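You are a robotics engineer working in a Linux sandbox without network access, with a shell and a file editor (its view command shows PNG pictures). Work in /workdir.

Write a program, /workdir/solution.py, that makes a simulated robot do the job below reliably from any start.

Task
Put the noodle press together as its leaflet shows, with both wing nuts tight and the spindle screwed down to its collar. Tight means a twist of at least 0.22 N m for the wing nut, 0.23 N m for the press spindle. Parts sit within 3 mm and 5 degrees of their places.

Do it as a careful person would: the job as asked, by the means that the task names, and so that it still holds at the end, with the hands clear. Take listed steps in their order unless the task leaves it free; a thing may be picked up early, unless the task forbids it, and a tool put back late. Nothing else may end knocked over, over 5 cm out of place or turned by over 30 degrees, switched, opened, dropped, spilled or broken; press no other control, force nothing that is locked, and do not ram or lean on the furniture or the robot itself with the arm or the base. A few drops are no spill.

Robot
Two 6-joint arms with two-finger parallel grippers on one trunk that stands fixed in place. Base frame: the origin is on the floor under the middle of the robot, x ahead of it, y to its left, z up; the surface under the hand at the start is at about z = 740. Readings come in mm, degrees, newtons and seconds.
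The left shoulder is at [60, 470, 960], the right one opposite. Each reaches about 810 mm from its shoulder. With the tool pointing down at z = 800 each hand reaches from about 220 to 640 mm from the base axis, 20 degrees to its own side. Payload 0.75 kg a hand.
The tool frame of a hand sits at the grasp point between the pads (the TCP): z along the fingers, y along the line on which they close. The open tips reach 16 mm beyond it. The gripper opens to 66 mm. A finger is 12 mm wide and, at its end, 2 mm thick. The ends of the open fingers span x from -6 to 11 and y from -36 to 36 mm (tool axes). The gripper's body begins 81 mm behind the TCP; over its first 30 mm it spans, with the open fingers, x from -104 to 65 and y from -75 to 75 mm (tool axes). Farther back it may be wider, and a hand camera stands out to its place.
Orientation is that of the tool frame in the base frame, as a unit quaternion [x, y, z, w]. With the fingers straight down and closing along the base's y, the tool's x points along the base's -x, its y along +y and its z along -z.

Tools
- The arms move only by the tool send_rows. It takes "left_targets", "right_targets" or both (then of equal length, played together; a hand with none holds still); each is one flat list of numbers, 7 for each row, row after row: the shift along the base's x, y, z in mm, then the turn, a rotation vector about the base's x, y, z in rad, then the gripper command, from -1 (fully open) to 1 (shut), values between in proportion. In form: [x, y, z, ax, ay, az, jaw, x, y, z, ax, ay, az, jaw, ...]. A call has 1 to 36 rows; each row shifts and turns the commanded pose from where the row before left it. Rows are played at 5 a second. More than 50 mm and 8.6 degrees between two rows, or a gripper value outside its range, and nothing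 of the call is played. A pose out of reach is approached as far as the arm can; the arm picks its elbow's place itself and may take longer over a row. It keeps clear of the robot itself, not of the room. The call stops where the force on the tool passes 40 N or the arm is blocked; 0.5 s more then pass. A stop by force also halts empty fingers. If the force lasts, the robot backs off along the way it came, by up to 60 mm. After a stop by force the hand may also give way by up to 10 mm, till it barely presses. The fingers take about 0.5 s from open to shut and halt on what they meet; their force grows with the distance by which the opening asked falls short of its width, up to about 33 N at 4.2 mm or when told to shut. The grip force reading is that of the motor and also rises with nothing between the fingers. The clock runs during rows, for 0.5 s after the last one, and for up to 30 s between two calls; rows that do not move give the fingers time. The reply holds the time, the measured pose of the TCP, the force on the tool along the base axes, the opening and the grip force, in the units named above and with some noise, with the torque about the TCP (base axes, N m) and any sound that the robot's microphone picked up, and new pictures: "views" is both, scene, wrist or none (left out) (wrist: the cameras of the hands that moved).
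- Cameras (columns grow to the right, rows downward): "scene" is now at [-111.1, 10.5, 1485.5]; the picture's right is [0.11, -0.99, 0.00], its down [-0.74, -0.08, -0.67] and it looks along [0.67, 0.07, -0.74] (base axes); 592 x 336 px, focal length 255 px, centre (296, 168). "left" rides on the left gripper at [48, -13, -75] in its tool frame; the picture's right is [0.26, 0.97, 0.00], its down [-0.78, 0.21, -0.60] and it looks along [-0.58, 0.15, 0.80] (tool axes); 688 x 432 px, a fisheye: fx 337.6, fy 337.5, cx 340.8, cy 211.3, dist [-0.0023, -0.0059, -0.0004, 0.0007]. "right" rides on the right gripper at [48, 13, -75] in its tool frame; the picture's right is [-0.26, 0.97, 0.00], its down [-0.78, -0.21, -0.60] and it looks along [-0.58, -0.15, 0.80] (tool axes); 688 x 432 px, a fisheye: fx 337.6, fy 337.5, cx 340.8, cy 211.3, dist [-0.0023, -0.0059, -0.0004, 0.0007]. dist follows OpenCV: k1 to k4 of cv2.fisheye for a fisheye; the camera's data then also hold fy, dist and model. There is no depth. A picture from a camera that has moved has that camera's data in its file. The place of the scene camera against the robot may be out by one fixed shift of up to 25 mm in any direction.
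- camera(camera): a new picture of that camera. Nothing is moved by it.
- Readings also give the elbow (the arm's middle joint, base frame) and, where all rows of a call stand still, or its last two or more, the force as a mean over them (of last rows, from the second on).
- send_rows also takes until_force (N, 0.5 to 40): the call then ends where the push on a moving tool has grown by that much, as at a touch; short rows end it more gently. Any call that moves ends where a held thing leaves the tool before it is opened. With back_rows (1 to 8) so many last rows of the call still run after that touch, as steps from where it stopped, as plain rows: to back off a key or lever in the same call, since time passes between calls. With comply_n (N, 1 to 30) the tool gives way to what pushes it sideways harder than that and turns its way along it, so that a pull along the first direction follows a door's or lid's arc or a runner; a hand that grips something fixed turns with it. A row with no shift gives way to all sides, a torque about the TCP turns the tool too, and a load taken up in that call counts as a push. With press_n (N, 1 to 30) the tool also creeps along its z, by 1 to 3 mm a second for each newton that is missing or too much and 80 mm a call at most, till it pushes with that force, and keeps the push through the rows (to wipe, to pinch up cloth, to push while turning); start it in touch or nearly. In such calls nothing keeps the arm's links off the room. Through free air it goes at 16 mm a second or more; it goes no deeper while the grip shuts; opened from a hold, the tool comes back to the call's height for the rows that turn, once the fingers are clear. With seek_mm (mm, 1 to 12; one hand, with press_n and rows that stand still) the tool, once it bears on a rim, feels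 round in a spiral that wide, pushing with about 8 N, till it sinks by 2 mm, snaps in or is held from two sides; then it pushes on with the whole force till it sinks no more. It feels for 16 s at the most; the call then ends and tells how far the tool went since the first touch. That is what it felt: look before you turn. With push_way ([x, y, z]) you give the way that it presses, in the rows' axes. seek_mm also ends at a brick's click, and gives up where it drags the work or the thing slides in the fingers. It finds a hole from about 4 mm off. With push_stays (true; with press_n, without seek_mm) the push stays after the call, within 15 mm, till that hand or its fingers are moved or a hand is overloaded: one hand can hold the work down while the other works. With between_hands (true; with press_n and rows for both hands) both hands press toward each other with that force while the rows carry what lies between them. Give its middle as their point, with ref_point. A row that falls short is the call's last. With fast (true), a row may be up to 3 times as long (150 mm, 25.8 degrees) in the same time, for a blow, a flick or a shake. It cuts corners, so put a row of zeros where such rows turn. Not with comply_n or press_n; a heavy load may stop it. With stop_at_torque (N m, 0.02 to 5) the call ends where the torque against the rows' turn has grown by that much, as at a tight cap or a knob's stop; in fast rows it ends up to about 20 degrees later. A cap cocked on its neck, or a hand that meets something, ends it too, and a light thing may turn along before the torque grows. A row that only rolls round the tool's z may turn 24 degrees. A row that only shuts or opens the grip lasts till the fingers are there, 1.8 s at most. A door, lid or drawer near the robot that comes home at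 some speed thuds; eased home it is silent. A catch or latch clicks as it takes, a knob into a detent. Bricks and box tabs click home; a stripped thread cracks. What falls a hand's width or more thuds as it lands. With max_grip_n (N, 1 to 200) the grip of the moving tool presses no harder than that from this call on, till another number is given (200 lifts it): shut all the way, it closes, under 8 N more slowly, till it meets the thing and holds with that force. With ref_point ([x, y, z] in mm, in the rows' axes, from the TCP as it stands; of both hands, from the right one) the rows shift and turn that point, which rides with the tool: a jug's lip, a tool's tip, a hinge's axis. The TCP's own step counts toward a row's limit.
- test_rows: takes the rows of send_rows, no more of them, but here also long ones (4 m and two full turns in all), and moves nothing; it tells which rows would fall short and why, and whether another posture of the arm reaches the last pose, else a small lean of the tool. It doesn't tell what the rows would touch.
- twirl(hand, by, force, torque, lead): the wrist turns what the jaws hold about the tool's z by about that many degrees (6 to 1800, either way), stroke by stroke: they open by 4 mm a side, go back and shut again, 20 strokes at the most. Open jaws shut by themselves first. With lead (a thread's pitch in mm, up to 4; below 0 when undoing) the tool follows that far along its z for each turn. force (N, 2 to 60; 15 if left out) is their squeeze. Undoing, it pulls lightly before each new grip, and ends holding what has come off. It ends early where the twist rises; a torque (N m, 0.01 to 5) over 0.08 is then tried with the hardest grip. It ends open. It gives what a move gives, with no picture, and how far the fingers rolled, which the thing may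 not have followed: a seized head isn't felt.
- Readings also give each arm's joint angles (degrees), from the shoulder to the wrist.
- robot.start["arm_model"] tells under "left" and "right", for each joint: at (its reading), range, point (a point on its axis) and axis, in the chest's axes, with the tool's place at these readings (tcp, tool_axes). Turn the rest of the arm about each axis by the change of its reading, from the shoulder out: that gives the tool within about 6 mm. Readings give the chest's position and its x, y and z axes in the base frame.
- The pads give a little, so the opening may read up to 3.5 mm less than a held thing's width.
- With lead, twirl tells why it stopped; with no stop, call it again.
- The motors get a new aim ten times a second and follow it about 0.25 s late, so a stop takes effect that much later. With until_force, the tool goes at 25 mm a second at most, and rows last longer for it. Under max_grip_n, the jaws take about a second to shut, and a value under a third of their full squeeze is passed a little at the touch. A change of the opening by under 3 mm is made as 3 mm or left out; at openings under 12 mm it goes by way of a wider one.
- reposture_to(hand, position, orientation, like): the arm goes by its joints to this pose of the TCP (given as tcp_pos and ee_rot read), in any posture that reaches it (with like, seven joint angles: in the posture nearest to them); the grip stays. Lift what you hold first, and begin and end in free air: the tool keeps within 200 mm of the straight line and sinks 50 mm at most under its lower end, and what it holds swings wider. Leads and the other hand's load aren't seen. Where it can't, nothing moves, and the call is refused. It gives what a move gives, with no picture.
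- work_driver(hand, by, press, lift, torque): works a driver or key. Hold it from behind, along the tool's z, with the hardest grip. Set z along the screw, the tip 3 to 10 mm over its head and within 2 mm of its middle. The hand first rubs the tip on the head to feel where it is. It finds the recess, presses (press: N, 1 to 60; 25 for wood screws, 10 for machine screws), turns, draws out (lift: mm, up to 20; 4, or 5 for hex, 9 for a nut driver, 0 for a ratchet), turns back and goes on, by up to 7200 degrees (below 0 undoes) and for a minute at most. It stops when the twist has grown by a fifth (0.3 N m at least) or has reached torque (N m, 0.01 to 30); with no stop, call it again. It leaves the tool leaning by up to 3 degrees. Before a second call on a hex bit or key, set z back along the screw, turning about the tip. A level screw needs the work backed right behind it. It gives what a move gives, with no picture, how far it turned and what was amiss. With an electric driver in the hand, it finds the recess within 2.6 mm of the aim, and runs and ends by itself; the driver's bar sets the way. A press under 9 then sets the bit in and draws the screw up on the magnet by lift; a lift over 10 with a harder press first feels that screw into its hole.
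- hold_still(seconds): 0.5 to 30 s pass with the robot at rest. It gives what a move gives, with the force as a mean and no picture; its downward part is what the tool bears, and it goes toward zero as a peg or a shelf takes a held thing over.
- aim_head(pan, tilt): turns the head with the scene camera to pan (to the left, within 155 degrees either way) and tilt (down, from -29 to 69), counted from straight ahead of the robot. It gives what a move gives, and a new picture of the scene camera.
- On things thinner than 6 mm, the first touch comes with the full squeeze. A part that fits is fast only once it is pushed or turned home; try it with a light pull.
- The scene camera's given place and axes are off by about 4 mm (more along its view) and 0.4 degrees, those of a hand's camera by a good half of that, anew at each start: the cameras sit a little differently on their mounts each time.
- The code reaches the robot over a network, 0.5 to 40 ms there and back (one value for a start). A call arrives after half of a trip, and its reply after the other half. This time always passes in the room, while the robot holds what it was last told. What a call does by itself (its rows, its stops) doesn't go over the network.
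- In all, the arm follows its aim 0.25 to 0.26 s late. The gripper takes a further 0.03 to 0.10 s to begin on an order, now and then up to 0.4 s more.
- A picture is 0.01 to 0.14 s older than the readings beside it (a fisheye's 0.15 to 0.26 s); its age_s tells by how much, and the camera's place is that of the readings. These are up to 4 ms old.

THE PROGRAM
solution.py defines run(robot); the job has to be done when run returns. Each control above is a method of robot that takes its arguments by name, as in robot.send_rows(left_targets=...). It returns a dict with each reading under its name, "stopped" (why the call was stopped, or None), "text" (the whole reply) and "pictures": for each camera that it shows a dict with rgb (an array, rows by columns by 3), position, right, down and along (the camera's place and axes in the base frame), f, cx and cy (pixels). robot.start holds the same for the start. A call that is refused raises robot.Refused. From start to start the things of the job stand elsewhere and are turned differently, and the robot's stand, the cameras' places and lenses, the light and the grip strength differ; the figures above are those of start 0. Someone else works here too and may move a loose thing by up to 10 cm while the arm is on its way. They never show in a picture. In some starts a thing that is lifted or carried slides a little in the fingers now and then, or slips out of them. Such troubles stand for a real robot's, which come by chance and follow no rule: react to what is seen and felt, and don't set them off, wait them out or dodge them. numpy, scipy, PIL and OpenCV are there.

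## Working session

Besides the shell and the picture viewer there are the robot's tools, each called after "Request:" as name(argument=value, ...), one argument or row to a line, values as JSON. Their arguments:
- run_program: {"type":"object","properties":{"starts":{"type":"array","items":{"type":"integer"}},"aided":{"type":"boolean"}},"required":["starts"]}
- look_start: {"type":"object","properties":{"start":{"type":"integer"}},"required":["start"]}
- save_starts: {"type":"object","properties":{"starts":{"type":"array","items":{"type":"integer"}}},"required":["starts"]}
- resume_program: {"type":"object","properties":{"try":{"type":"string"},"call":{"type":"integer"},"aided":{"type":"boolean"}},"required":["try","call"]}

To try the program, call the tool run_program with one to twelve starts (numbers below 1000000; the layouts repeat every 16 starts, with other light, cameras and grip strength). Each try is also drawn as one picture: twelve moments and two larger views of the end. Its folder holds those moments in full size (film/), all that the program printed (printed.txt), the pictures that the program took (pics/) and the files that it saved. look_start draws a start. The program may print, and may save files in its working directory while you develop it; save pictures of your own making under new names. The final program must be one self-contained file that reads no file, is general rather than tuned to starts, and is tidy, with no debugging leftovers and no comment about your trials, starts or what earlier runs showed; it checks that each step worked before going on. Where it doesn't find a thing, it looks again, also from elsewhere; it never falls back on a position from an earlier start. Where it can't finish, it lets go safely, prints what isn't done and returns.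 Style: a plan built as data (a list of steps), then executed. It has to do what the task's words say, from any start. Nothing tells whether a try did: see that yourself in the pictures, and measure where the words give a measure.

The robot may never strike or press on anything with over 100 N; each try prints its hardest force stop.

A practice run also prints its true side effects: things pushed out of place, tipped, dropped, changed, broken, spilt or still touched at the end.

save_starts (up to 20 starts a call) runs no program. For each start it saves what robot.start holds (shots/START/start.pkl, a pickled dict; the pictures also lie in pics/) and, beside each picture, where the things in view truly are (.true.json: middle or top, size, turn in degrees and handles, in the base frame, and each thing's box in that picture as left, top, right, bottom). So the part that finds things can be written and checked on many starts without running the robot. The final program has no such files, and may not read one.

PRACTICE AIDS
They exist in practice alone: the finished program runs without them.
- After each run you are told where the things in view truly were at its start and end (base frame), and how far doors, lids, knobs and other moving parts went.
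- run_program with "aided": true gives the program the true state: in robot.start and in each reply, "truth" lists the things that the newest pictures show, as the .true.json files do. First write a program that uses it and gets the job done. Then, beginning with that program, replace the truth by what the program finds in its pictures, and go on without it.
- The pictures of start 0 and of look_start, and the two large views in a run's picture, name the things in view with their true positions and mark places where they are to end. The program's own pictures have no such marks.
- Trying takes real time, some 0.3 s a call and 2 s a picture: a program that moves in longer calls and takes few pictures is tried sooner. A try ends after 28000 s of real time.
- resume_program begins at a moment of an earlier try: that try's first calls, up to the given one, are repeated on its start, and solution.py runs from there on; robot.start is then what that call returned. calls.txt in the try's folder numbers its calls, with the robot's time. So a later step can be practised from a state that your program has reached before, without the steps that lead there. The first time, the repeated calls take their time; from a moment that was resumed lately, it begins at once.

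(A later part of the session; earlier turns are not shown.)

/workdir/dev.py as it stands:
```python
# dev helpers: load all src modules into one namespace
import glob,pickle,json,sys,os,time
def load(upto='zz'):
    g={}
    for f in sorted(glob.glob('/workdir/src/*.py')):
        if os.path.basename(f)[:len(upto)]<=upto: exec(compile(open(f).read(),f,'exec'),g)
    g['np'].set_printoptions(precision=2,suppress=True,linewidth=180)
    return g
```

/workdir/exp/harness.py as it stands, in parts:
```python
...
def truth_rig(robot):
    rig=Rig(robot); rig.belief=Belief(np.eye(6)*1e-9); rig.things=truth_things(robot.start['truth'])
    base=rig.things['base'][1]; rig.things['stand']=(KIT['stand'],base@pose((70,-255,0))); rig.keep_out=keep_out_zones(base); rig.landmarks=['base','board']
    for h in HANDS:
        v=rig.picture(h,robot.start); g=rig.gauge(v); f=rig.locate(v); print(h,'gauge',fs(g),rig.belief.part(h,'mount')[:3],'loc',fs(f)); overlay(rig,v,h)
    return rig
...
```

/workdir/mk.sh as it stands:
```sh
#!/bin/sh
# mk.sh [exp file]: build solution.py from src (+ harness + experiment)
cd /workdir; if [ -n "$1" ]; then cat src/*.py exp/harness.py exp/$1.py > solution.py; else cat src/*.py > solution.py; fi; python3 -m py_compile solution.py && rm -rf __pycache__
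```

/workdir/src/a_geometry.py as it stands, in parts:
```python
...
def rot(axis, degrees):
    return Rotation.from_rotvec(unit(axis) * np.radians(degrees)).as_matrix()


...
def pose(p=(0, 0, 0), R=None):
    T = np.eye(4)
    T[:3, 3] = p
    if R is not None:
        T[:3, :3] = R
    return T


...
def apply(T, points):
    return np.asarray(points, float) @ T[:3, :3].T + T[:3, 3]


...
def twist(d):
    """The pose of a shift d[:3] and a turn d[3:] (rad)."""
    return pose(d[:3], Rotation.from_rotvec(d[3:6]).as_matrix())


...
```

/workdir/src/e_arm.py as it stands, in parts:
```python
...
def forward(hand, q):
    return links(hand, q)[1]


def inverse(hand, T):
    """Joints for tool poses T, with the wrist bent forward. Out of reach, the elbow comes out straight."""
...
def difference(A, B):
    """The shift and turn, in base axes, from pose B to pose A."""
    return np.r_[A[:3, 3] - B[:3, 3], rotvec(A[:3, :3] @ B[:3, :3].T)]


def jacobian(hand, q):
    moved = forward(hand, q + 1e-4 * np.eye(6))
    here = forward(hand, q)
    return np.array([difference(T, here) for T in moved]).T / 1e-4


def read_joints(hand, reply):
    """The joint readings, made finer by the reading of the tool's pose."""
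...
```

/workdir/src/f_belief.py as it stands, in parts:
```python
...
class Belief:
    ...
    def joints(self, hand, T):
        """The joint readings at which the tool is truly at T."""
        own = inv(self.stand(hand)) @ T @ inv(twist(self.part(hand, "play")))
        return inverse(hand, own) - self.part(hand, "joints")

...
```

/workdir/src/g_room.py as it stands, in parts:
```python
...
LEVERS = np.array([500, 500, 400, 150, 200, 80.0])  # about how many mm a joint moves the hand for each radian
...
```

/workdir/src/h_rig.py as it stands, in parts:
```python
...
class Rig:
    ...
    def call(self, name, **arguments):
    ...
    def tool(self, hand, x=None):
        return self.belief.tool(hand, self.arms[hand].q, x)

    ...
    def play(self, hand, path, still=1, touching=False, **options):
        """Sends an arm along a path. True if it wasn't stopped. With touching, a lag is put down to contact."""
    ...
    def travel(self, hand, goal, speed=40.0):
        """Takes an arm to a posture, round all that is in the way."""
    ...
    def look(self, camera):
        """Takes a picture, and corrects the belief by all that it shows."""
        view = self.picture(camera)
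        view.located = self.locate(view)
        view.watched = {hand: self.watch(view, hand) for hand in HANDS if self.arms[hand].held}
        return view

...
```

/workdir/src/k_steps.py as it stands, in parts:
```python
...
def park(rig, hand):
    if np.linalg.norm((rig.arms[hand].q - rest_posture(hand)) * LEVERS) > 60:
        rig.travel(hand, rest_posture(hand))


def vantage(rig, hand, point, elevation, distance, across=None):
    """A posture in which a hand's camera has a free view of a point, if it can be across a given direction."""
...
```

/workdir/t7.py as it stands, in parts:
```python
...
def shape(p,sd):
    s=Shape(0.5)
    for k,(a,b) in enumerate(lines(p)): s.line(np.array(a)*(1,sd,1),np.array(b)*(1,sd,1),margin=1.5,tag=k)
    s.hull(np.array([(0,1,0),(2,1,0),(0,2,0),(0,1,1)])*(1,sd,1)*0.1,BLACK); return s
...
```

Request:
run_program(
  starts=[9],
  aided=true,
)

```text
start 9: the program ran to its end; ended at 11 s after 3 calls; force stops 0; side effects: none; picture: runs/009_start9/film.png
truly, at the start (base frame, mm): cradle plate middle [342.0, 190.0, 759.0], turned -90.0 degrees; noodle die middle [572.0, -161.0, 764.0], turned -166.0 degrees; press barrel middle [572.0, 195.0, 789.0], turned -90.0 degrees; piston middle [495.0, 200.0, 781.0], turned 9.0 degrees; spacer sleeve middle [527.0, -257.0, 807.0], turned -90.0 degrees; spacer sleeve middle [527.0, -307.0, 807.0], turned -90.0 degrees; cross bar middle [432.0, 190.0, 760.0], turned -90.0 degrees; wing nut middle [298.0, 60.0, 761.0], turned -7.0 degrees; wing nut middle [363.0, -236.0, 761.0], turned 85.0 degrees; press spindle middle [527.0, -365.0, 803.0], turned 0.0 degrees; press base middle [457.0, -60.0, 857.0], turned -90.0 degrees; noodle press board middle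 [457.0, -60.0, 746.0], turned -90.0 degrees; drying stand middle [527.0, -315.0, 775.0], turned -90.0 degrees
truly, at the end (base frame, mm): cradle plate middle [342.0, 190.0, 759.0], turned -90.0 degrees; noodle die middle [572.0, -161.0, 764.0], turned -166.0 degrees; press barrel middle [572.0, 195.0, 789.0], turned -90.0 degrees; piston middle [495.0, 200.0, 781.0], turned 9.0 degrees; spacer sleeve middle [527.0, -257.0, 807.0], turned -90.0 degrees; spacer sleeve middle [527.0, -307.0, 807.0], turned -90.0 degrees; cross bar middle [432.0, 190.0, 760.0], turned -90.0 degrees; wing nut middle [298.0, 60.0, 761.0], turned -7.0 degrees; wing nut middle [363.0, -236.0, 761.0], turned 85.0 degrees; press spindle middle [527.0, -365.0, 803.0], turned 0.0 degrees; press base middle [457.0, -60.0, 857.0], turned -90.0 degrees; staff t-shirt middle [624.0, 473.0, 784.0], its own corners (two of the hem, then the upper outer ends) [[530.0, 464.0, 744.0], [634.0, 492.0, 742.0], [543.0, 343.0, 752.0], [554.0, 532.0, 741.0]], the middle of its top edge [735.0, 440.0, 745.0], 12% lying open; noodle press board middle [457.0, -60.0, 746.0], turned -90.0 degrees; drying stand middle [527.0, -315.0, 775.0], turned -90.0 degrees
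left gauge 0.89/161 z1.9 [-1.77 -1.89 -0.56] loc 0.79/132 z2.1
right gauge 0.85/149 z2.5 [-2.39  2.23 -0.55] loc 0.68/238 z1.4
Traceback (most recent call last):
  File "solution.py", line 1460, in run
    try: main(robot)
         ~~~~^^^^^^^
  File "solution.py", line 1468, in main
    take(rig,name,plan); print('width',rig.arms[h].width,rig.reply[h+'_grasp_force'])
    ~~~~^^^^^^^^^^^^^^^
  File "solution.py", line 1365, in take
    refind(rig, hand, name, 6, 5 * turning)
    ~~~~~~^^^^^^^^^^^^^^^^^^^^^^^^^^^^^^^^^
  File "solution.py", line 1343, in refind
    view = rig.look(hand)
  File "solution.py", line 1422, in look
    v=_look(self,camera); s=' #%d look %s loc %s'%(DEV['n'],camera,fs(v.located))
  File "solution.py", line 1132, in look
    view = self.picture(camera)
  File "solution.py", line 1074, in picture
    reply = reply or self.call("camera", camera=camera)
                     ~~~~~~~~~^^^^^^^^^^^^^^^^^^^^^^^^^
  File "solution.py", line 1400, in call
    r=_call(self,name,**a); DEV['n']+=1
  File "solution.py", line 975, in call
    q, arm.width = read_joints(hand, self.reply), self.reply[hand + "_gripper_width"]
                   ~~~~~~~~~~~^^^^^^^^^^^^^^^^^^
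  File "solution.py", line 705, in read_joints
    q = np.radians(np.array(reply[hand + "_joint angles"])[[0, 1, 3, 4, 5, 6]])
                            ~~~~~^^^^^^^^^^^^^^^^^^^^^^^^
KeyError: 'left_joint angles'

real time 8 s, calls 2
```

```bash
cd /workdir && python3 - <<'E'
s=open('src/h_rig.py').read()
s=s.replace('''        reply = reply or self.call("camera", camera=camera)
''','''        if reply is None and camera == "scene":
            reply = self.robot.camera(camera=camera)
        elif reply is None:
            self.play(camera, [], views="wrist")
            reply = self.reply
''')
open('src/h_rig.py','w').write(s)
E
./mk.sh e5
```

```text
(no output)
```

Request:
run_program(
  starts=[9],
  aided=true,
)

```text
start 9: the program ran to its end; ended at 58 s after 23 calls; force stops 0; side effects: press cradle is still touched; picture: runs/010_start9/film.png
truly, at the start (base frame, mm): cradle plate middle [342.0, 190.0, 759.0], turned -90.0 degrees; noodle die middle [572.0, -161.0, 764.0], turned -166.0 degrees; press barrel middle [572.0, 195.0, 789.0], turned -90.0 degrees; piston middle [495.0, 200.0, 781.0], turned 9.0 degrees; spacer sleeve middle [527.0, -257.0, 807.0], turned -90.0 degrees; spacer sleeve middle [527.0, -307.0, 807.0], turned -90.0 degrees; cross bar middle [432.0, 190.0, 760.0], turned -90.0 degrees; wing nut middle [298.0, 60.0, 761.0], turned -7.0 degrees; wing nut middle [363.0, -236.0, 761.0], turned 85.0 degrees; press spindle middle [527.0, -365.0, 803.0], turned 0.0 degrees; press base middle [457.0, -60.0, 857.0], turned -90.0 degrees; noodle press board middle [457.0, -60.0, 746.0], turned -90.0 degrees; drying stand middle [527.0, -315.0, 775.0], turned -90.0 degrees
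truly, at the end (base frame, mm): cradle plate middle [472.0, 32.0, 908.0], turned 95.0 degrees; noodle die middle [572.0, -161.0, 764.0], turned -166.0 degrees; press barrel middle [572.0, 195.0, 789.0], turned -90.0 degrees; piston middle [495.0, 200.0, 781.0], turned 9.0 degrees; spacer sleeve middle [527.0, -257.0, 807.0], turned -90.0 degrees; spacer sleeve middle [527.0, -307.0, 807.0], turned -90.0 degrees; cross bar middle [432.0, 190.0, 760.0], turned -90.0 degrees; wing nut middle [301.0, 59.0, 760.0], turned -7.0 degrees; wing nut middle [364.0, -233.0, 760.0], turned 85.0 degrees; press spindle middle [527.0, -365.0, 803.0], turned 0.0 degrees; press base middle [457.0, -60.0, 857.0], turned -90.0 degrees; noodle press board middle [457.0, -60.0, 746.0], turned -90.0 degrees; noodle press leaflet middle [769.0, -66.0, 873.0], turned -94.0 degrees; drying stand middle [527.0, -315.0, 775.0], turned -90.0 degrees
left gauge 0.89/161 z1.9 [-1.77 -1.89 -0.56] loc 0.79/132 z2.1
right gauge 0.85/149 z2.5 [-2.39  2.23 -0.55] loc 0.68/238 z1.4
 #3 look left loc 0.60/196 z2.0
    match ['cradle'] 0.89/329 z2.6 [341.1 191.7 756.8] [-0.3 -0.   0.1]
    settle ['2.7/0.10', '1.5/0.14', '3.6/0.84'] [3.2 0.1 1.7]
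 #7 look left loc 0.59/182 z0.9
    match ['cradle'] 0.80/328 z1.2 [340.7 193.  756.2] [-0.2 -0.   0.1]
    settle ['5.9/0.88', '0.9/0.19', '0.6/0.37', '1.6/0.40', '1.0/0.39'] [-1.  -0.2  0.1]
    settle ['1.4/0.21', '0.9/0.46'] [ 0.4 -0.4  0.6]
width 61.9 21.0
CHECKPOINT took call 14
F [4.2, -0.2, -8.6] [0.2, -0.09, 0.09] 61.9
 #16 look left loc 0.58/155 z0.5 | cradle 0.76/310 z3.7 mid [340.1 198.1 777.4] [14.2 -0.7  0.8] truth [([340.0, 193.0, 780.0], -90.0, 14)]
grip [  1.3   7.  -16.1] [14.2 -0.4  0.9]
 #18 look left loc 0.60/185 z0.5 | cradle 0.71/292 z2.3 mid [340.1 197.  776.9] [14.2 -0.9  0.9] truth [([340.0, 193.0, 780.0], -90.0, 14)]
grip [  1.5   5.8 -16.5] [14.2 -0.6  1. ]
 #21 look left loc none | cradle none mid [474.1 -50.5 971.9] [1.3 0.1 1.4] truth [([472.0, 32.0, 908.0], 95.0, 102)]
grip [  1.5   5.8 -16.5] [14.2 -0.6  1. ]
 #23 look right loc 0.65/247 z1.6 | cradle 0.66/235 z8.3 mid [478.1 -48.4 977.1] [-0.3 -4.8  2.7] truth [([472.0, 32.0, 908.0], 95.0, 102)]
grip [  4.    4.9 -14.4] [12.7 -4.2  1.7]
CHECKPOINT hover call 23
real time 79 s, calls 23
```

```bash
cd /workdir && cat > ov.py <<'E'
import sys,cv2,glob,numpy as np
# ov.py run cols scale n[:x0,y0,x1,y1] ...   (overlays of a run; box in the 688x432 picture as shown)
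run=sorted(glob.glob('/workdir/runs/%s*'%sys.argv[1]))[-1]; cols=int(sys.argv[2]); sc=float(sys.argv[3]); ims=[]
for a in sys.argv[4:]:
    n,_,box=a.partition(':')
    if n[0]=='p':
        f=glob.glob(run+'/pics/%03d*.png'%int(n[1:]))[0]; im=cv2.resize(cv2.imread(f),None,fx=2,fy=2,interpolation=cv2.INTER_CUBIC); im=im if 'scene' in f else im[::-1,::-1]
    else: im=cv2.imread(sorted(glob.glob(run+'/ov%s*.jpg'%n.zfill(3)))[0])
    if box: x0,y0,x1,y1=[2*int(v) for v in box.split(',')]; im=im[y0:y1,x0:x1]
    im=cv2.resize(im,None,fx=sc/2,fy=sc/2,interpolation=cv2.INTER_AREA if sc<2 else cv2.INTER_CUBIC); cv2.putText(im,n,(3,14),0,0.5,(0,255,255),1); ims.append(im)
H,W=max(i.shape[0] for i in ims),max(i.shape[1] for i in ims)
ims=[np.pad(i,((0,H-i.shape[0]),(0,W-i.shape[1]),(0,0))) for i in ims]
while len(ims)%cols: ims.append(0*ims[0])
cv2.imwrite('/workdir/pics/a.png',np.vstack([np.hstack(ims[i:i+cols]) for i in range(0,len(ims),cols)]))
E
python3 ov.py 010 2 1 3 7 16 23
```

```text
(no output)
```

View /workdir/pics/a.png

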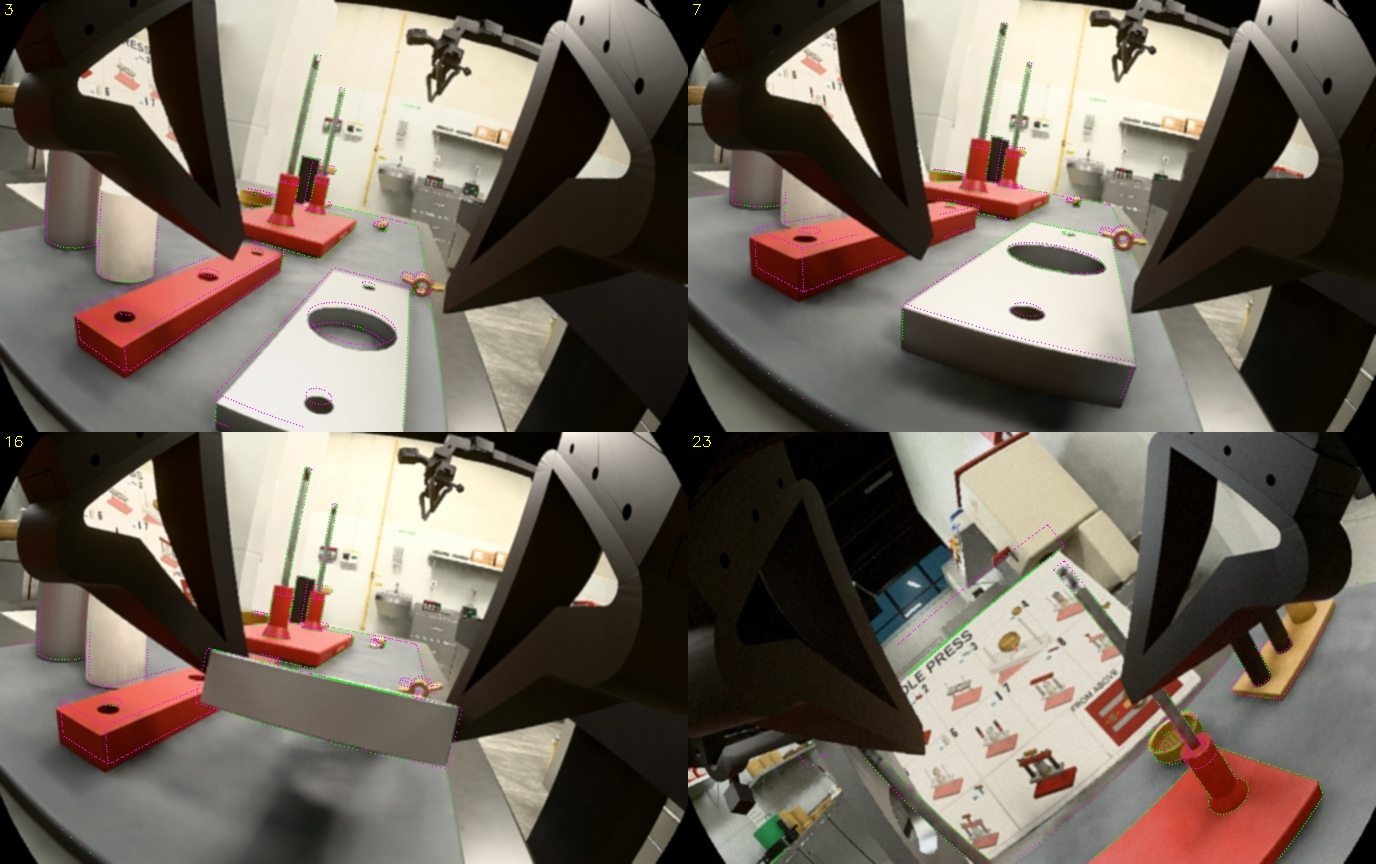

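```bash
cd /workdir && cat > jl.py <<'E'
from devv import *
import sys,glob
L=pickle.load(open(sorted(glob.glob('runs/%s*'%sys.argv[1]))[-1]+'/log.pkl','rb')); h=sys.argv[2]; a,b=int(sys.argv[3]),int(sys.argv[4])
prev=None
for n,name,arg,r in L:
    q=read_joints(h,r)
    if prev is not None and a<=n<=b and h+'_targets' in arg:
        rows=np.array(arg[h+'_targets']).reshape(-1,7); T=forward(h,prev)
        for w in rows: T=pose(T[:3,3]+w[:3],Rotation.from_rotvec(w[3:6]).as_matrix()@T[:3,:3])
        tau=jacobian(h,q).T@np.r_[np.array(r[h+'_contact_force'])/1000,r[h+'_wrist_torque']]
        print(n,len(rows),'cmd',np.degrees(inverse(h,T)-prev),'got',np.degrees(q-prev),'tau',tau)
    prev=q
print(np.degrees(prev))
E
python3 jl.py 010 left 3 19
```

```text
3 1 cmd [0. 0. 0. 0. 0. 0.] got [0. 0. 0. 0. 0. 0.] tau [-0.17 -1.03 -0.8  -0.34  0.44 -0.04]
4 6 cmd [-2.15  6.73  1.11 -8.99 -3.54 12.  ] got [-1.48  6.89  1.22 -9.51 -3.39 12.5 ] tau [ 0.74 -1.19 -1.01 -0.29  0.12  0.  ]
5 2 cmd [ 0.67  0.59 -0.98 -0.19 -0.09  0.39] got [ 0.    0.59 -0.54 -0.01  0.    0.2 ] tau [-0.53 -0.16  1.36  0.32  0.63 -0.08]
6 2 cmd [ 0.02 -1.3   0.69 -0.13 -0.09  0.15] got [ 0.01 -0.39  0.17 -0.52 -0.52  0.48] tau [ 0.76  0.71 -0.91 -0.27 -0.76 -0.03]
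7 1 cmd [0. 0. 0. 0. 0. 0.] got [-0.   -0.    0.01  0.    0.    0.  ] tau [ 0.74  0.49 -1.24 -0.39 -0.71 -0.04]
8 4 cmd [-0.69  1.91 -0.01 -0.44  0.36  0.53] got [-0.12  0.91  0.02 -0.31  0.33  0.5 ] tau [ 0.32 -0.92 -0.62 -0.22  0.12 -0.05]
9 2 cmd [ 0.64  0.09 -0.7   0.67 -0.49 -0.81] got [ 0.01  0.13 -0.19  0.66 -0.19 -0.47] tau [-0.91 -0.13  1.32  0.42  0.77  0.06]
10 2 cmd [ 0.07 -1.3   0.69 -0.69  0.5   0.89] got [ 0.03 -0.24  0.19 -0.82  0.06  0.59] tau [ 0.49  0.75 -1.08 -0.34 -0.85 -0.03]
11 2 cmd [ 0.05  1.3  -0.71  0.71  0.1  -0.91] got [ 0.05  0.2  -0.06  0.76  0.31 -0.42] tau [-0.78 -0.11  1.41  0.41  0.63  0.02]
12 6 cmd [ 0.    2.7  -0.4  -3.03 -0.79  4.15] got [ 0.03  2.52 -0.29 -2.65 -0.68  3.32] tau [-0.76 -0.52  0.84  0.23  0.76 -0.03]
13 2 cmd [-0.68  0.37 -0.13 -0.24  0.67  0.28] got [-0.01  0.32 -0.01 -0.8   0.26  1.02] tau [ 0.16 -0.26  0.69  0.19  0.12 -0.05]
14 3 cmd [-0.  0.  0. -0. -0.  0.] got [-0.02 -0.02 -0.04  0.22 -0.03 -0.2 ] tau [-0.19 -0.09  0.96  0.21  0.32  0.01]
15 8 cmd [  0.01  -9.51   1.51   7.7    1.27 -10.66] got [-0.11 -7.88  1.12  7.15  0.83 -9.74] tau [ 0.89  2.14 -0.32  0.02 -1.69  0.01]
16 1 cmd [-0.  0.  0. -0.  0.  0.] got [0. 0. 0. 0. 0. 0.] tau [ 0.63  2.17 -0.27  0.02 -1.56  0.  ]
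18 1 cmd [-0.  0.  0. -0. -0.  0.] got [0. 0. 0. 0. 0. 0.] tau [ 0.64  2.   -0.13  0.11 -1.46  0.04]
19 19 cmd [-15.11  -1.14 -37.27  -4.53  11.72  20.3 ] got [-14.85  -0.18 -37.98  -3.41  12.58  19.09] tau [-1.09  1.07  2.49  0.91  0.84 -0.21]
[-33.21  32.52  74.12 -65.11  52.92  87.59]
```

```bash
cd /workdir && cat > exp/e6.py <<'E'
def main(robot):
    rig=truth_rig(robot); base=rig.things['base'][1]; h='left'; arm=rig.arms[h]
    park(rig,'right'); rng=np.random.default_rng(1); log=[]
    T0=base@pose((0,20,260),rot(X,-55)@np.c_[Y,X,-Z])
    rig.travel(h,rig.belief.joints(h,T0))
    for n,still in ((1,1),(3,1),(6,1)):
        play=np.radians([.28,.5,.25,.2,.2,.25]); lead=np.zeros(6); E=[]
        for k in range(8):
            goal=T0@twist(np.r_[rng.normal(size=3)*2,rng.normal(size=3)*0.01]); qg=rig.belief.joints(h,goal); errs=[]
            for it in range(4):
                e=qg-arm.q; move=np.abs(e)*LEVERS>np.where(e*lead>0,0.1,0.3); e=e*move
                take=np.where(move&(e*lead<play*np.abs(e)),play*np.sign(e)-lead,0)
                cs=[take*s for s in np.linspace(0,1,n+1)]+[take+e*s for s in (0.5-0.5*np.cos(np.linspace(0,np.pi,n+1)))[1:]]; cs+=[cs[-1]]*still
                rows=[[*difference(forward(h,arm.q+b),forward(h,arm.q+a)),-1] for a,b in zip(cs,cs[1:])]
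                q0=arm.q; rig.call('send_rows',left_targets=np.ravel(rows).tolist())
                log.append((n,lead.copy(),take,e,arm.q-q0))
                lead=np.clip(lead+take+e-(arm.q-q0),-play,play)
                d=difference(goal,rig.tool(h)); errs.append((np.linalg.norm(d[:3]),np.degrees(np.linalg.norm(d[3:]))))
            E.append(errs)
        print(n,'pos',np.array(E)[...,0].T,'ang',np.array(E)[...,1].mean(0))
    pickle.dump(log,open('steps.pkl','wb'))
    arm.aim=arm.q; park(rig,h)
    rig.travel('right',vantage(rig,'right',apply(base,(0,-70,205)),5,60))
    rig.look('right')
E
./mk.sh e6
```

```text
(no output)
```

Request:
run_program(
  starts=[9],
  aided=true,
)

```text
start 9: the program ran to its end; ended at 217 s after 101 calls; force stops 0; side effects: none; picture: runs/011_start9/film.png
truly, at the start (base frame, mm): cradle plate middle [342.0, 190.0, 759.0], turned -90.0 degrees; noodle die middle [572.0, -161.0, 764.0], turned -166.0 degrees; press barrel middle [572.0, 195.0, 789.0], turned -90.0 degrees; piston middle [495.0, 200.0, 781.0], turned 9.0 degrees; spacer sleeve middle [527.0, -257.0, 807.0], turned -90.0 degrees; spacer sleeve middle [527.0, -307.0, 807.0], turned -90.0 degrees; cross bar middle [432.0, 190.0, 760.0], turned -90.0 degrees; wing nut middle [298.0, 60.0, 761.0], turned -7.0 degrees; wing nut middle [363.0, -236.0, 761.0], turned 85.0 degrees; press spindle middle [527.0, -365.0, 803.0], turned 0.0 degrees; press base middle [457.0, -60.0, 857.0], turned -90.0 degrees; noodle press board middle [457.0, -60.0, 746.0], turned -90.0 degrees; drying stand middle [527.0, -315.0, 775.0], turned -90.0 degrees
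truly, at the end (base frame, mm): cradle plate middle [342.0, 190.0, 759.0], turned -90.0 degrees; noodle die middle [572.0, -161.0, 764.0], turned -166.0 degrees; press barrel middle [572.0, 195.0, 789.0], turned -90.0 degrees; piston middle [495.0, 200.0, 781.0], turned 9.0 degrees; spacer sleeve middle [527.0, -257.0, 807.0], turned -90.0 degrees; spacer sleeve middle [527.0, -307.0, 807.0], turned -90.0 degrees; cross bar middle [432.0, 190.0, 760.0], turned -90.0 degrees; wing nut middle [298.0, 60.0, 761.0], turned -7.0 degrees; wing nut middle [363.0, -236.0, 761.0], turned 85.0 degrees; press spindle middle [527.0, -365.0, 803.0], turned 0.0 degrees; press base middle [457.0, -60.0, 857.0], turned -90.0 degrees; noodle press board middle [457.0, -60.0, 746.0], turned -90.0 degrees; drying stand middle [527.0, -315.0, 775.0], turned -90.0 degrees; noodle press leaflet middle [769.0, -66.0, 873.0], turned -94.0 degrees; staff t-shirt middle [624.0, 473.0, 784.0], its own corners (two of the hem, then the upper outer ends) [[530.0, 464.0, 744.0], [634.0, 492.0, 742.0], [543.0, 343.0, 752.0], [554.0, 532.0, 741.0]], the middle of its top edge [735.0, 440.0, 745.0], 12% lying open
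left gauge 0.89/161 z1.9 [-1.77 -1.89 -0.56] loc 0.79/132 z2.1
right gauge 0.85/149 z2.5 [-2.39  2.23 -0.55] loc 0.68/238 z1.4
1 pos [[11.33  2.84  3.05  2.43  2.38  2.72  6.11  4.01]
 [ 1.45  5.79  3.06  1.05  3.19  3.55  2.74  1.64]
 [ 1.38  1.62  4.07  1.43  0.82  1.58  1.51  2.77]
 [ 1.9   1.69  1.33  2.22  1.91  1.81  1.34  3.21]] ang [0.51 0.52 0.45 0.3 ]
3 pos [[4.69 5.89 4.14 2.48 1.98 6.64 5.48 1.06]
 [4.9  1.18 1.19 0.76 1.24 1.19 3.16 0.92]
 [2.98 2.06 0.82 1.63 1.02 1.31 1.9  1.07]
 [1.3  3.21 1.4  1.97 1.95 1.85 1.02 2.09]] ang [0.56 0.37 0.39 0.36]
6 pos [[3.65 7.83 4.38 4.67 9.51 4.88 8.14 0.95]
 [2.71 0.81 1.51 1.11 2.21 4.64 5.01 1.41]
 [1.06 2.23 2.2  4.01 3.39 2.37 0.37 1.22]
 [2.74 2.97 4.87 0.75 1.57 2.23 1.61 3.52]] ang [0.61 0.49 0.42 0.48]
 #101 look right loc 0.60/200 z1.4
real time 135 s, calls 101
```

```bash
cd /workdir && python3 jl.py 011 left 67 90; python3 ov.py 011 2 3 p101:250,150,450,350 101:250,150,450,350
```

```text
67 13 cmd [ 0.57 -0.97  0.48 -1.13  0.64  2.43] got [ 0.01 -0.34 -0.01 -0.64  0.89  1.26] tau [ 0.55  1.41 -0.66 -0.03 -1.39 -0.05]
68 13 cmd [ 0.28 -0.13  0.25 -0.29 -0.45  0.92] got [ 0.09 -0.01  0.04 -0.12 -0.08  0.73] tau [ 1.    1.1  -0.8  -0.06 -1.29 -0.07]
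69 13 cmd [ 0.2  -0.13  0.21 -0.17 -0.37  0.19] got [ 0.3   0.01 -0.01 -0.65 -0.19  0.81] tau [ 0.75  1.15 -0.94 -0.09 -1.47 -0.03]
70 13 cmd [-0.56 -0.14  0.22  0.48 -0.18 -0.63] got [ 0.04 -0.49  0.73  0.1  -0.81  0.07] tau [ 2.16  0.86 -1.52 -0.11 -1.95  0.  ]
71 13 cmd [-0.39  2.02 -1.66  0.38  0.5  -2.27] got [-0.3   0.2  -0.95  0.79  0.56 -2.4 ] tau [-0.74  0.1   1.25  0.29  1.18  0.06]
72 13 cmd [-0.08  1.17 -0.71 -0.41 -0.    0.  ] got [-0.14  1.3  -0.94 -0.35  0.06 -0.21] tau [-0.79 -0.64  0.57  0.1   0.9   0.05]
73 13 cmd [ 0.56 -1.    0.5  -0.05 -0.4   0.5 ] got [-0.01  0.12  0.19 -0.21 -0.4   0.63] tau [ 1.56  0.51 -1.36 -0.09 -1.62 -0.02]
74 13 cmd [ 0.07 -0.25  0.04  0.4   0.4  -0.5 ] got [ 0.05 -0.02  0.06  0.28  0.27 -0.3 ] tau [ 0.62  1.22 -0.    0.11 -0.71 -0.  ]
75 13 cmd [ 0.25 -1.36  1.94 -0.44 -0.7   2.53] got [ 0.13 -0.47  0.81  0.2  -0.31  1.08] tau [ 1.83  1.47 -1.4  -0.07 -2.22 -0.04]
76 13 cmd [ 0.11 -0.89  1.12 -0.35 -0.    0.95] got [ 0.1  -1.23  1.48 -0.26 -0.2   1.12] tau [ 0.88  0.86 -1.76 -0.44 -2.03 -0.12]
77 13 cmd [ 0.01  1.   -0.5  -0.1   0.4   0.  ] got [ 0.12 -0.06  0.19 -0.34  0.3   0.79] tau [-0.02 -0.52 -1.22 -0.28 -0.76  0.02]
78 13 cmd [-0.56  0.41 -0.56  0.4  -0.4  -0.96] got [-0.01  0.08 -0.75  0.22  0.17 -0.8 ] tau [-0.86 -0.06  1.85  0.36  1.74  0.02]
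79 13 cmd [-0.11  0.62 -0.78 -0.72 -0.   -0.39] got [ 0.    0.01 -0.19 -0.39 -0.32 -0.31] tau [-0.59 -1.12  0.05 -0.02  0.67  0.06]
80 13 cmd [-0.11  0.61 -0.4  -0.    0.44 -0.07] got [-0.08  0.67 -0.31 -0.1   0.09 -0.2 ] tau [-1.36 -0.68  1.03  0.    1.46 -0.05]
81 13 cmd [-0.03 -1.   -0.09  0.4   0.27  0.  ] got [-0.07 -0.   -0.63 -0.01  0.17 -0.19] tau [ 0.18 -0.13 -0.99 -0.27 -0.9  -0.04]
82 13 cmd [ 0.56 -0.06  0.54  0.18  0.1   0.5 ] got [0.02 0.   0.48 0.11 0.26 0.71] tau [ 0.85  0.48 -0.88 -0.11 -1.06 -0.07]
83 13 cmd [-0.7  -0.81  0.35  2.71  0.96 -3.39] got [-0.01  0.    0.35  2.82  1.04 -3.01] tau [ 1.21  1.29 -0.72  0.04 -1.4   0.02]
84 13 cmd [-0.13 -0.82  0.    0.   -0.4  -0.27] got [-0.12 -0.68  0.01  0.14 -0.11 -0.63] tau [ 0.53  1.97  0.93  0.42 -0.18  0.03]
85 13 cmd [ 0.   -0.13  0.   -0.4  -0.13  0.5 ] got [-0.   -0.32 -0.12 -0.47 -0.19  0.42] tau [ 0.34  1.15 -0.04  0.16 -0.67  0.03]
86 13 cmd [ 0.    1.    0.11  0.4  -0.    0.  ] got [-0.05 -0.01  0.18  0.38 -0.1   0.09] tau [ 0.98 -0.34 -1.14 -0.14 -0.91  0.03]
87 13 cmd [-0.07  1.03 -1.58 -1.87 -1.09  1.54] got [-0.06  0.64 -1.16 -1.75 -1.    1.34] tau [-1.35  0.04  1.82  0.27  1.69 -0.05]
88 13 cmd [ 0.56  0.39  0.    0.4  -0.    0.  ] got [ 0.01  0.02  0.01  0.11 -0.3   0.4 ] tau [-0.32 -0.69  0.17 -0.1   0.56 -0.05]
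89 13 cmd [ 0.03  0.37  0.   -0.    0.4  -0.45] got [ 0.01  0.58 -0.02  0.08  0.51 -0.13] tau [-0.27 -1.17 -1.15 -0.39 -0.37 -0.03]
90 13 cmd [ 0.03 -1.    0.   -0.   -0.4  -0.23] got [ 0.02 -0.01 -0.02 -0.1  -0.63 -0.18] tau [ 0.68  1.12 -0.22  0.08 -0.78  0.01]
[ -9.91 -25.71 112.19   0.67  83.41   1.28]Traceback (most recent call last):
  File "/workdir/ov.py", line 7, in <module>
    f=glob.glob(run+'/pics/%03d*.png'%int(n[1:]))[0]; im=cv2.resize(cv2.imread(f),None,fx=2,fy=2,interpolation=cv2.INTER_CUBIC); im=im if 'scene' in f else im[::-1,::-1]
      ~~~~~~~~~~~~~~~~~~~~~~~~~~~~~~~~~~~~~~~~~~~^^^
IndexError: list index out of range
```

View /workdir/pics/a.png

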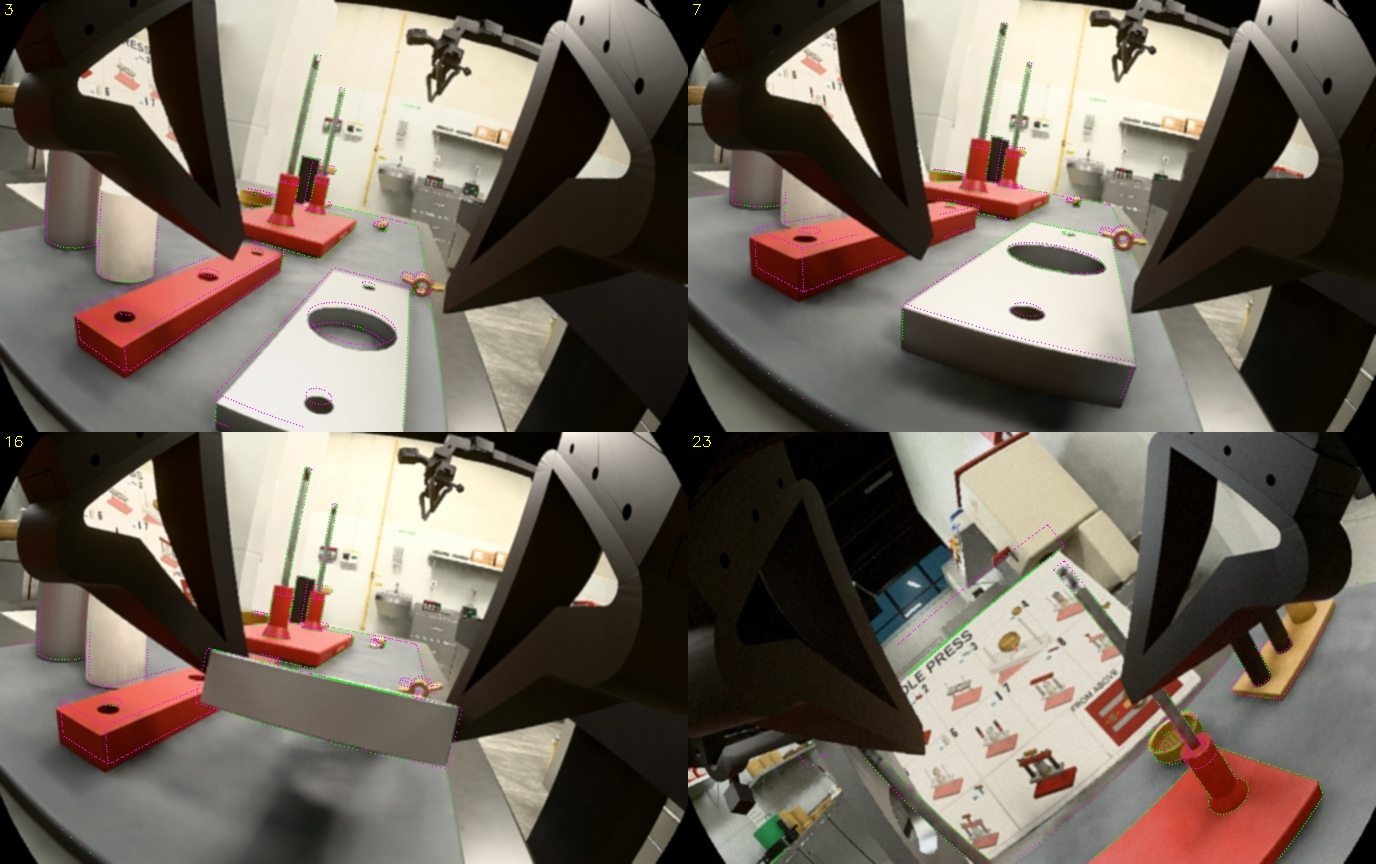

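```bash
cd /workdir && ls && wc -l src/*.py exp/*.py && cat mk.sh
```

```text
crop.py
dev.py
devv.py
exp
jl.py
kin0.py
lay.py
mk.sh
mont.py
ov.py
pics
plan.txt
runs
shots
solution.py
src
start0
t1.pkl
t1.py
t2.pkl
t2.py
t3.py
t4.py
t5.py
t6.py
t7.py
tplan.py
tri.py
   85 src/a_geometry.py
  173 src/b_shapes.py
   92 src/c_kit.py
  286 src/d_vision.py
   74 src/e_arm.py
   87 src/f_belief.py
  112 src/g_room.py
  246 src/h_rig.py
  116 src/i_grasps.py
   35 src/j_layout.py
   75 src/k_steps.py
   35 exp/e2.py
   24 exp/e3.py
   12 exp/e4.py
   18 exp/e5.py
   24 exp/e6.py
   85 exp/harness.py
   28 exp/lib0.py
 1607 total
#!/bin/sh
# mk.sh [exp file]: build solution.py from src (+ harness + experiment)
cd /workdir; if [ -n "$1" ]; then cat src/*.py exp/harness.py exp/$1.py > solution.py; else cat src/*.py > solution.py; fi; python3 -m py_compile solution.py && rm -rf __pycache__
```

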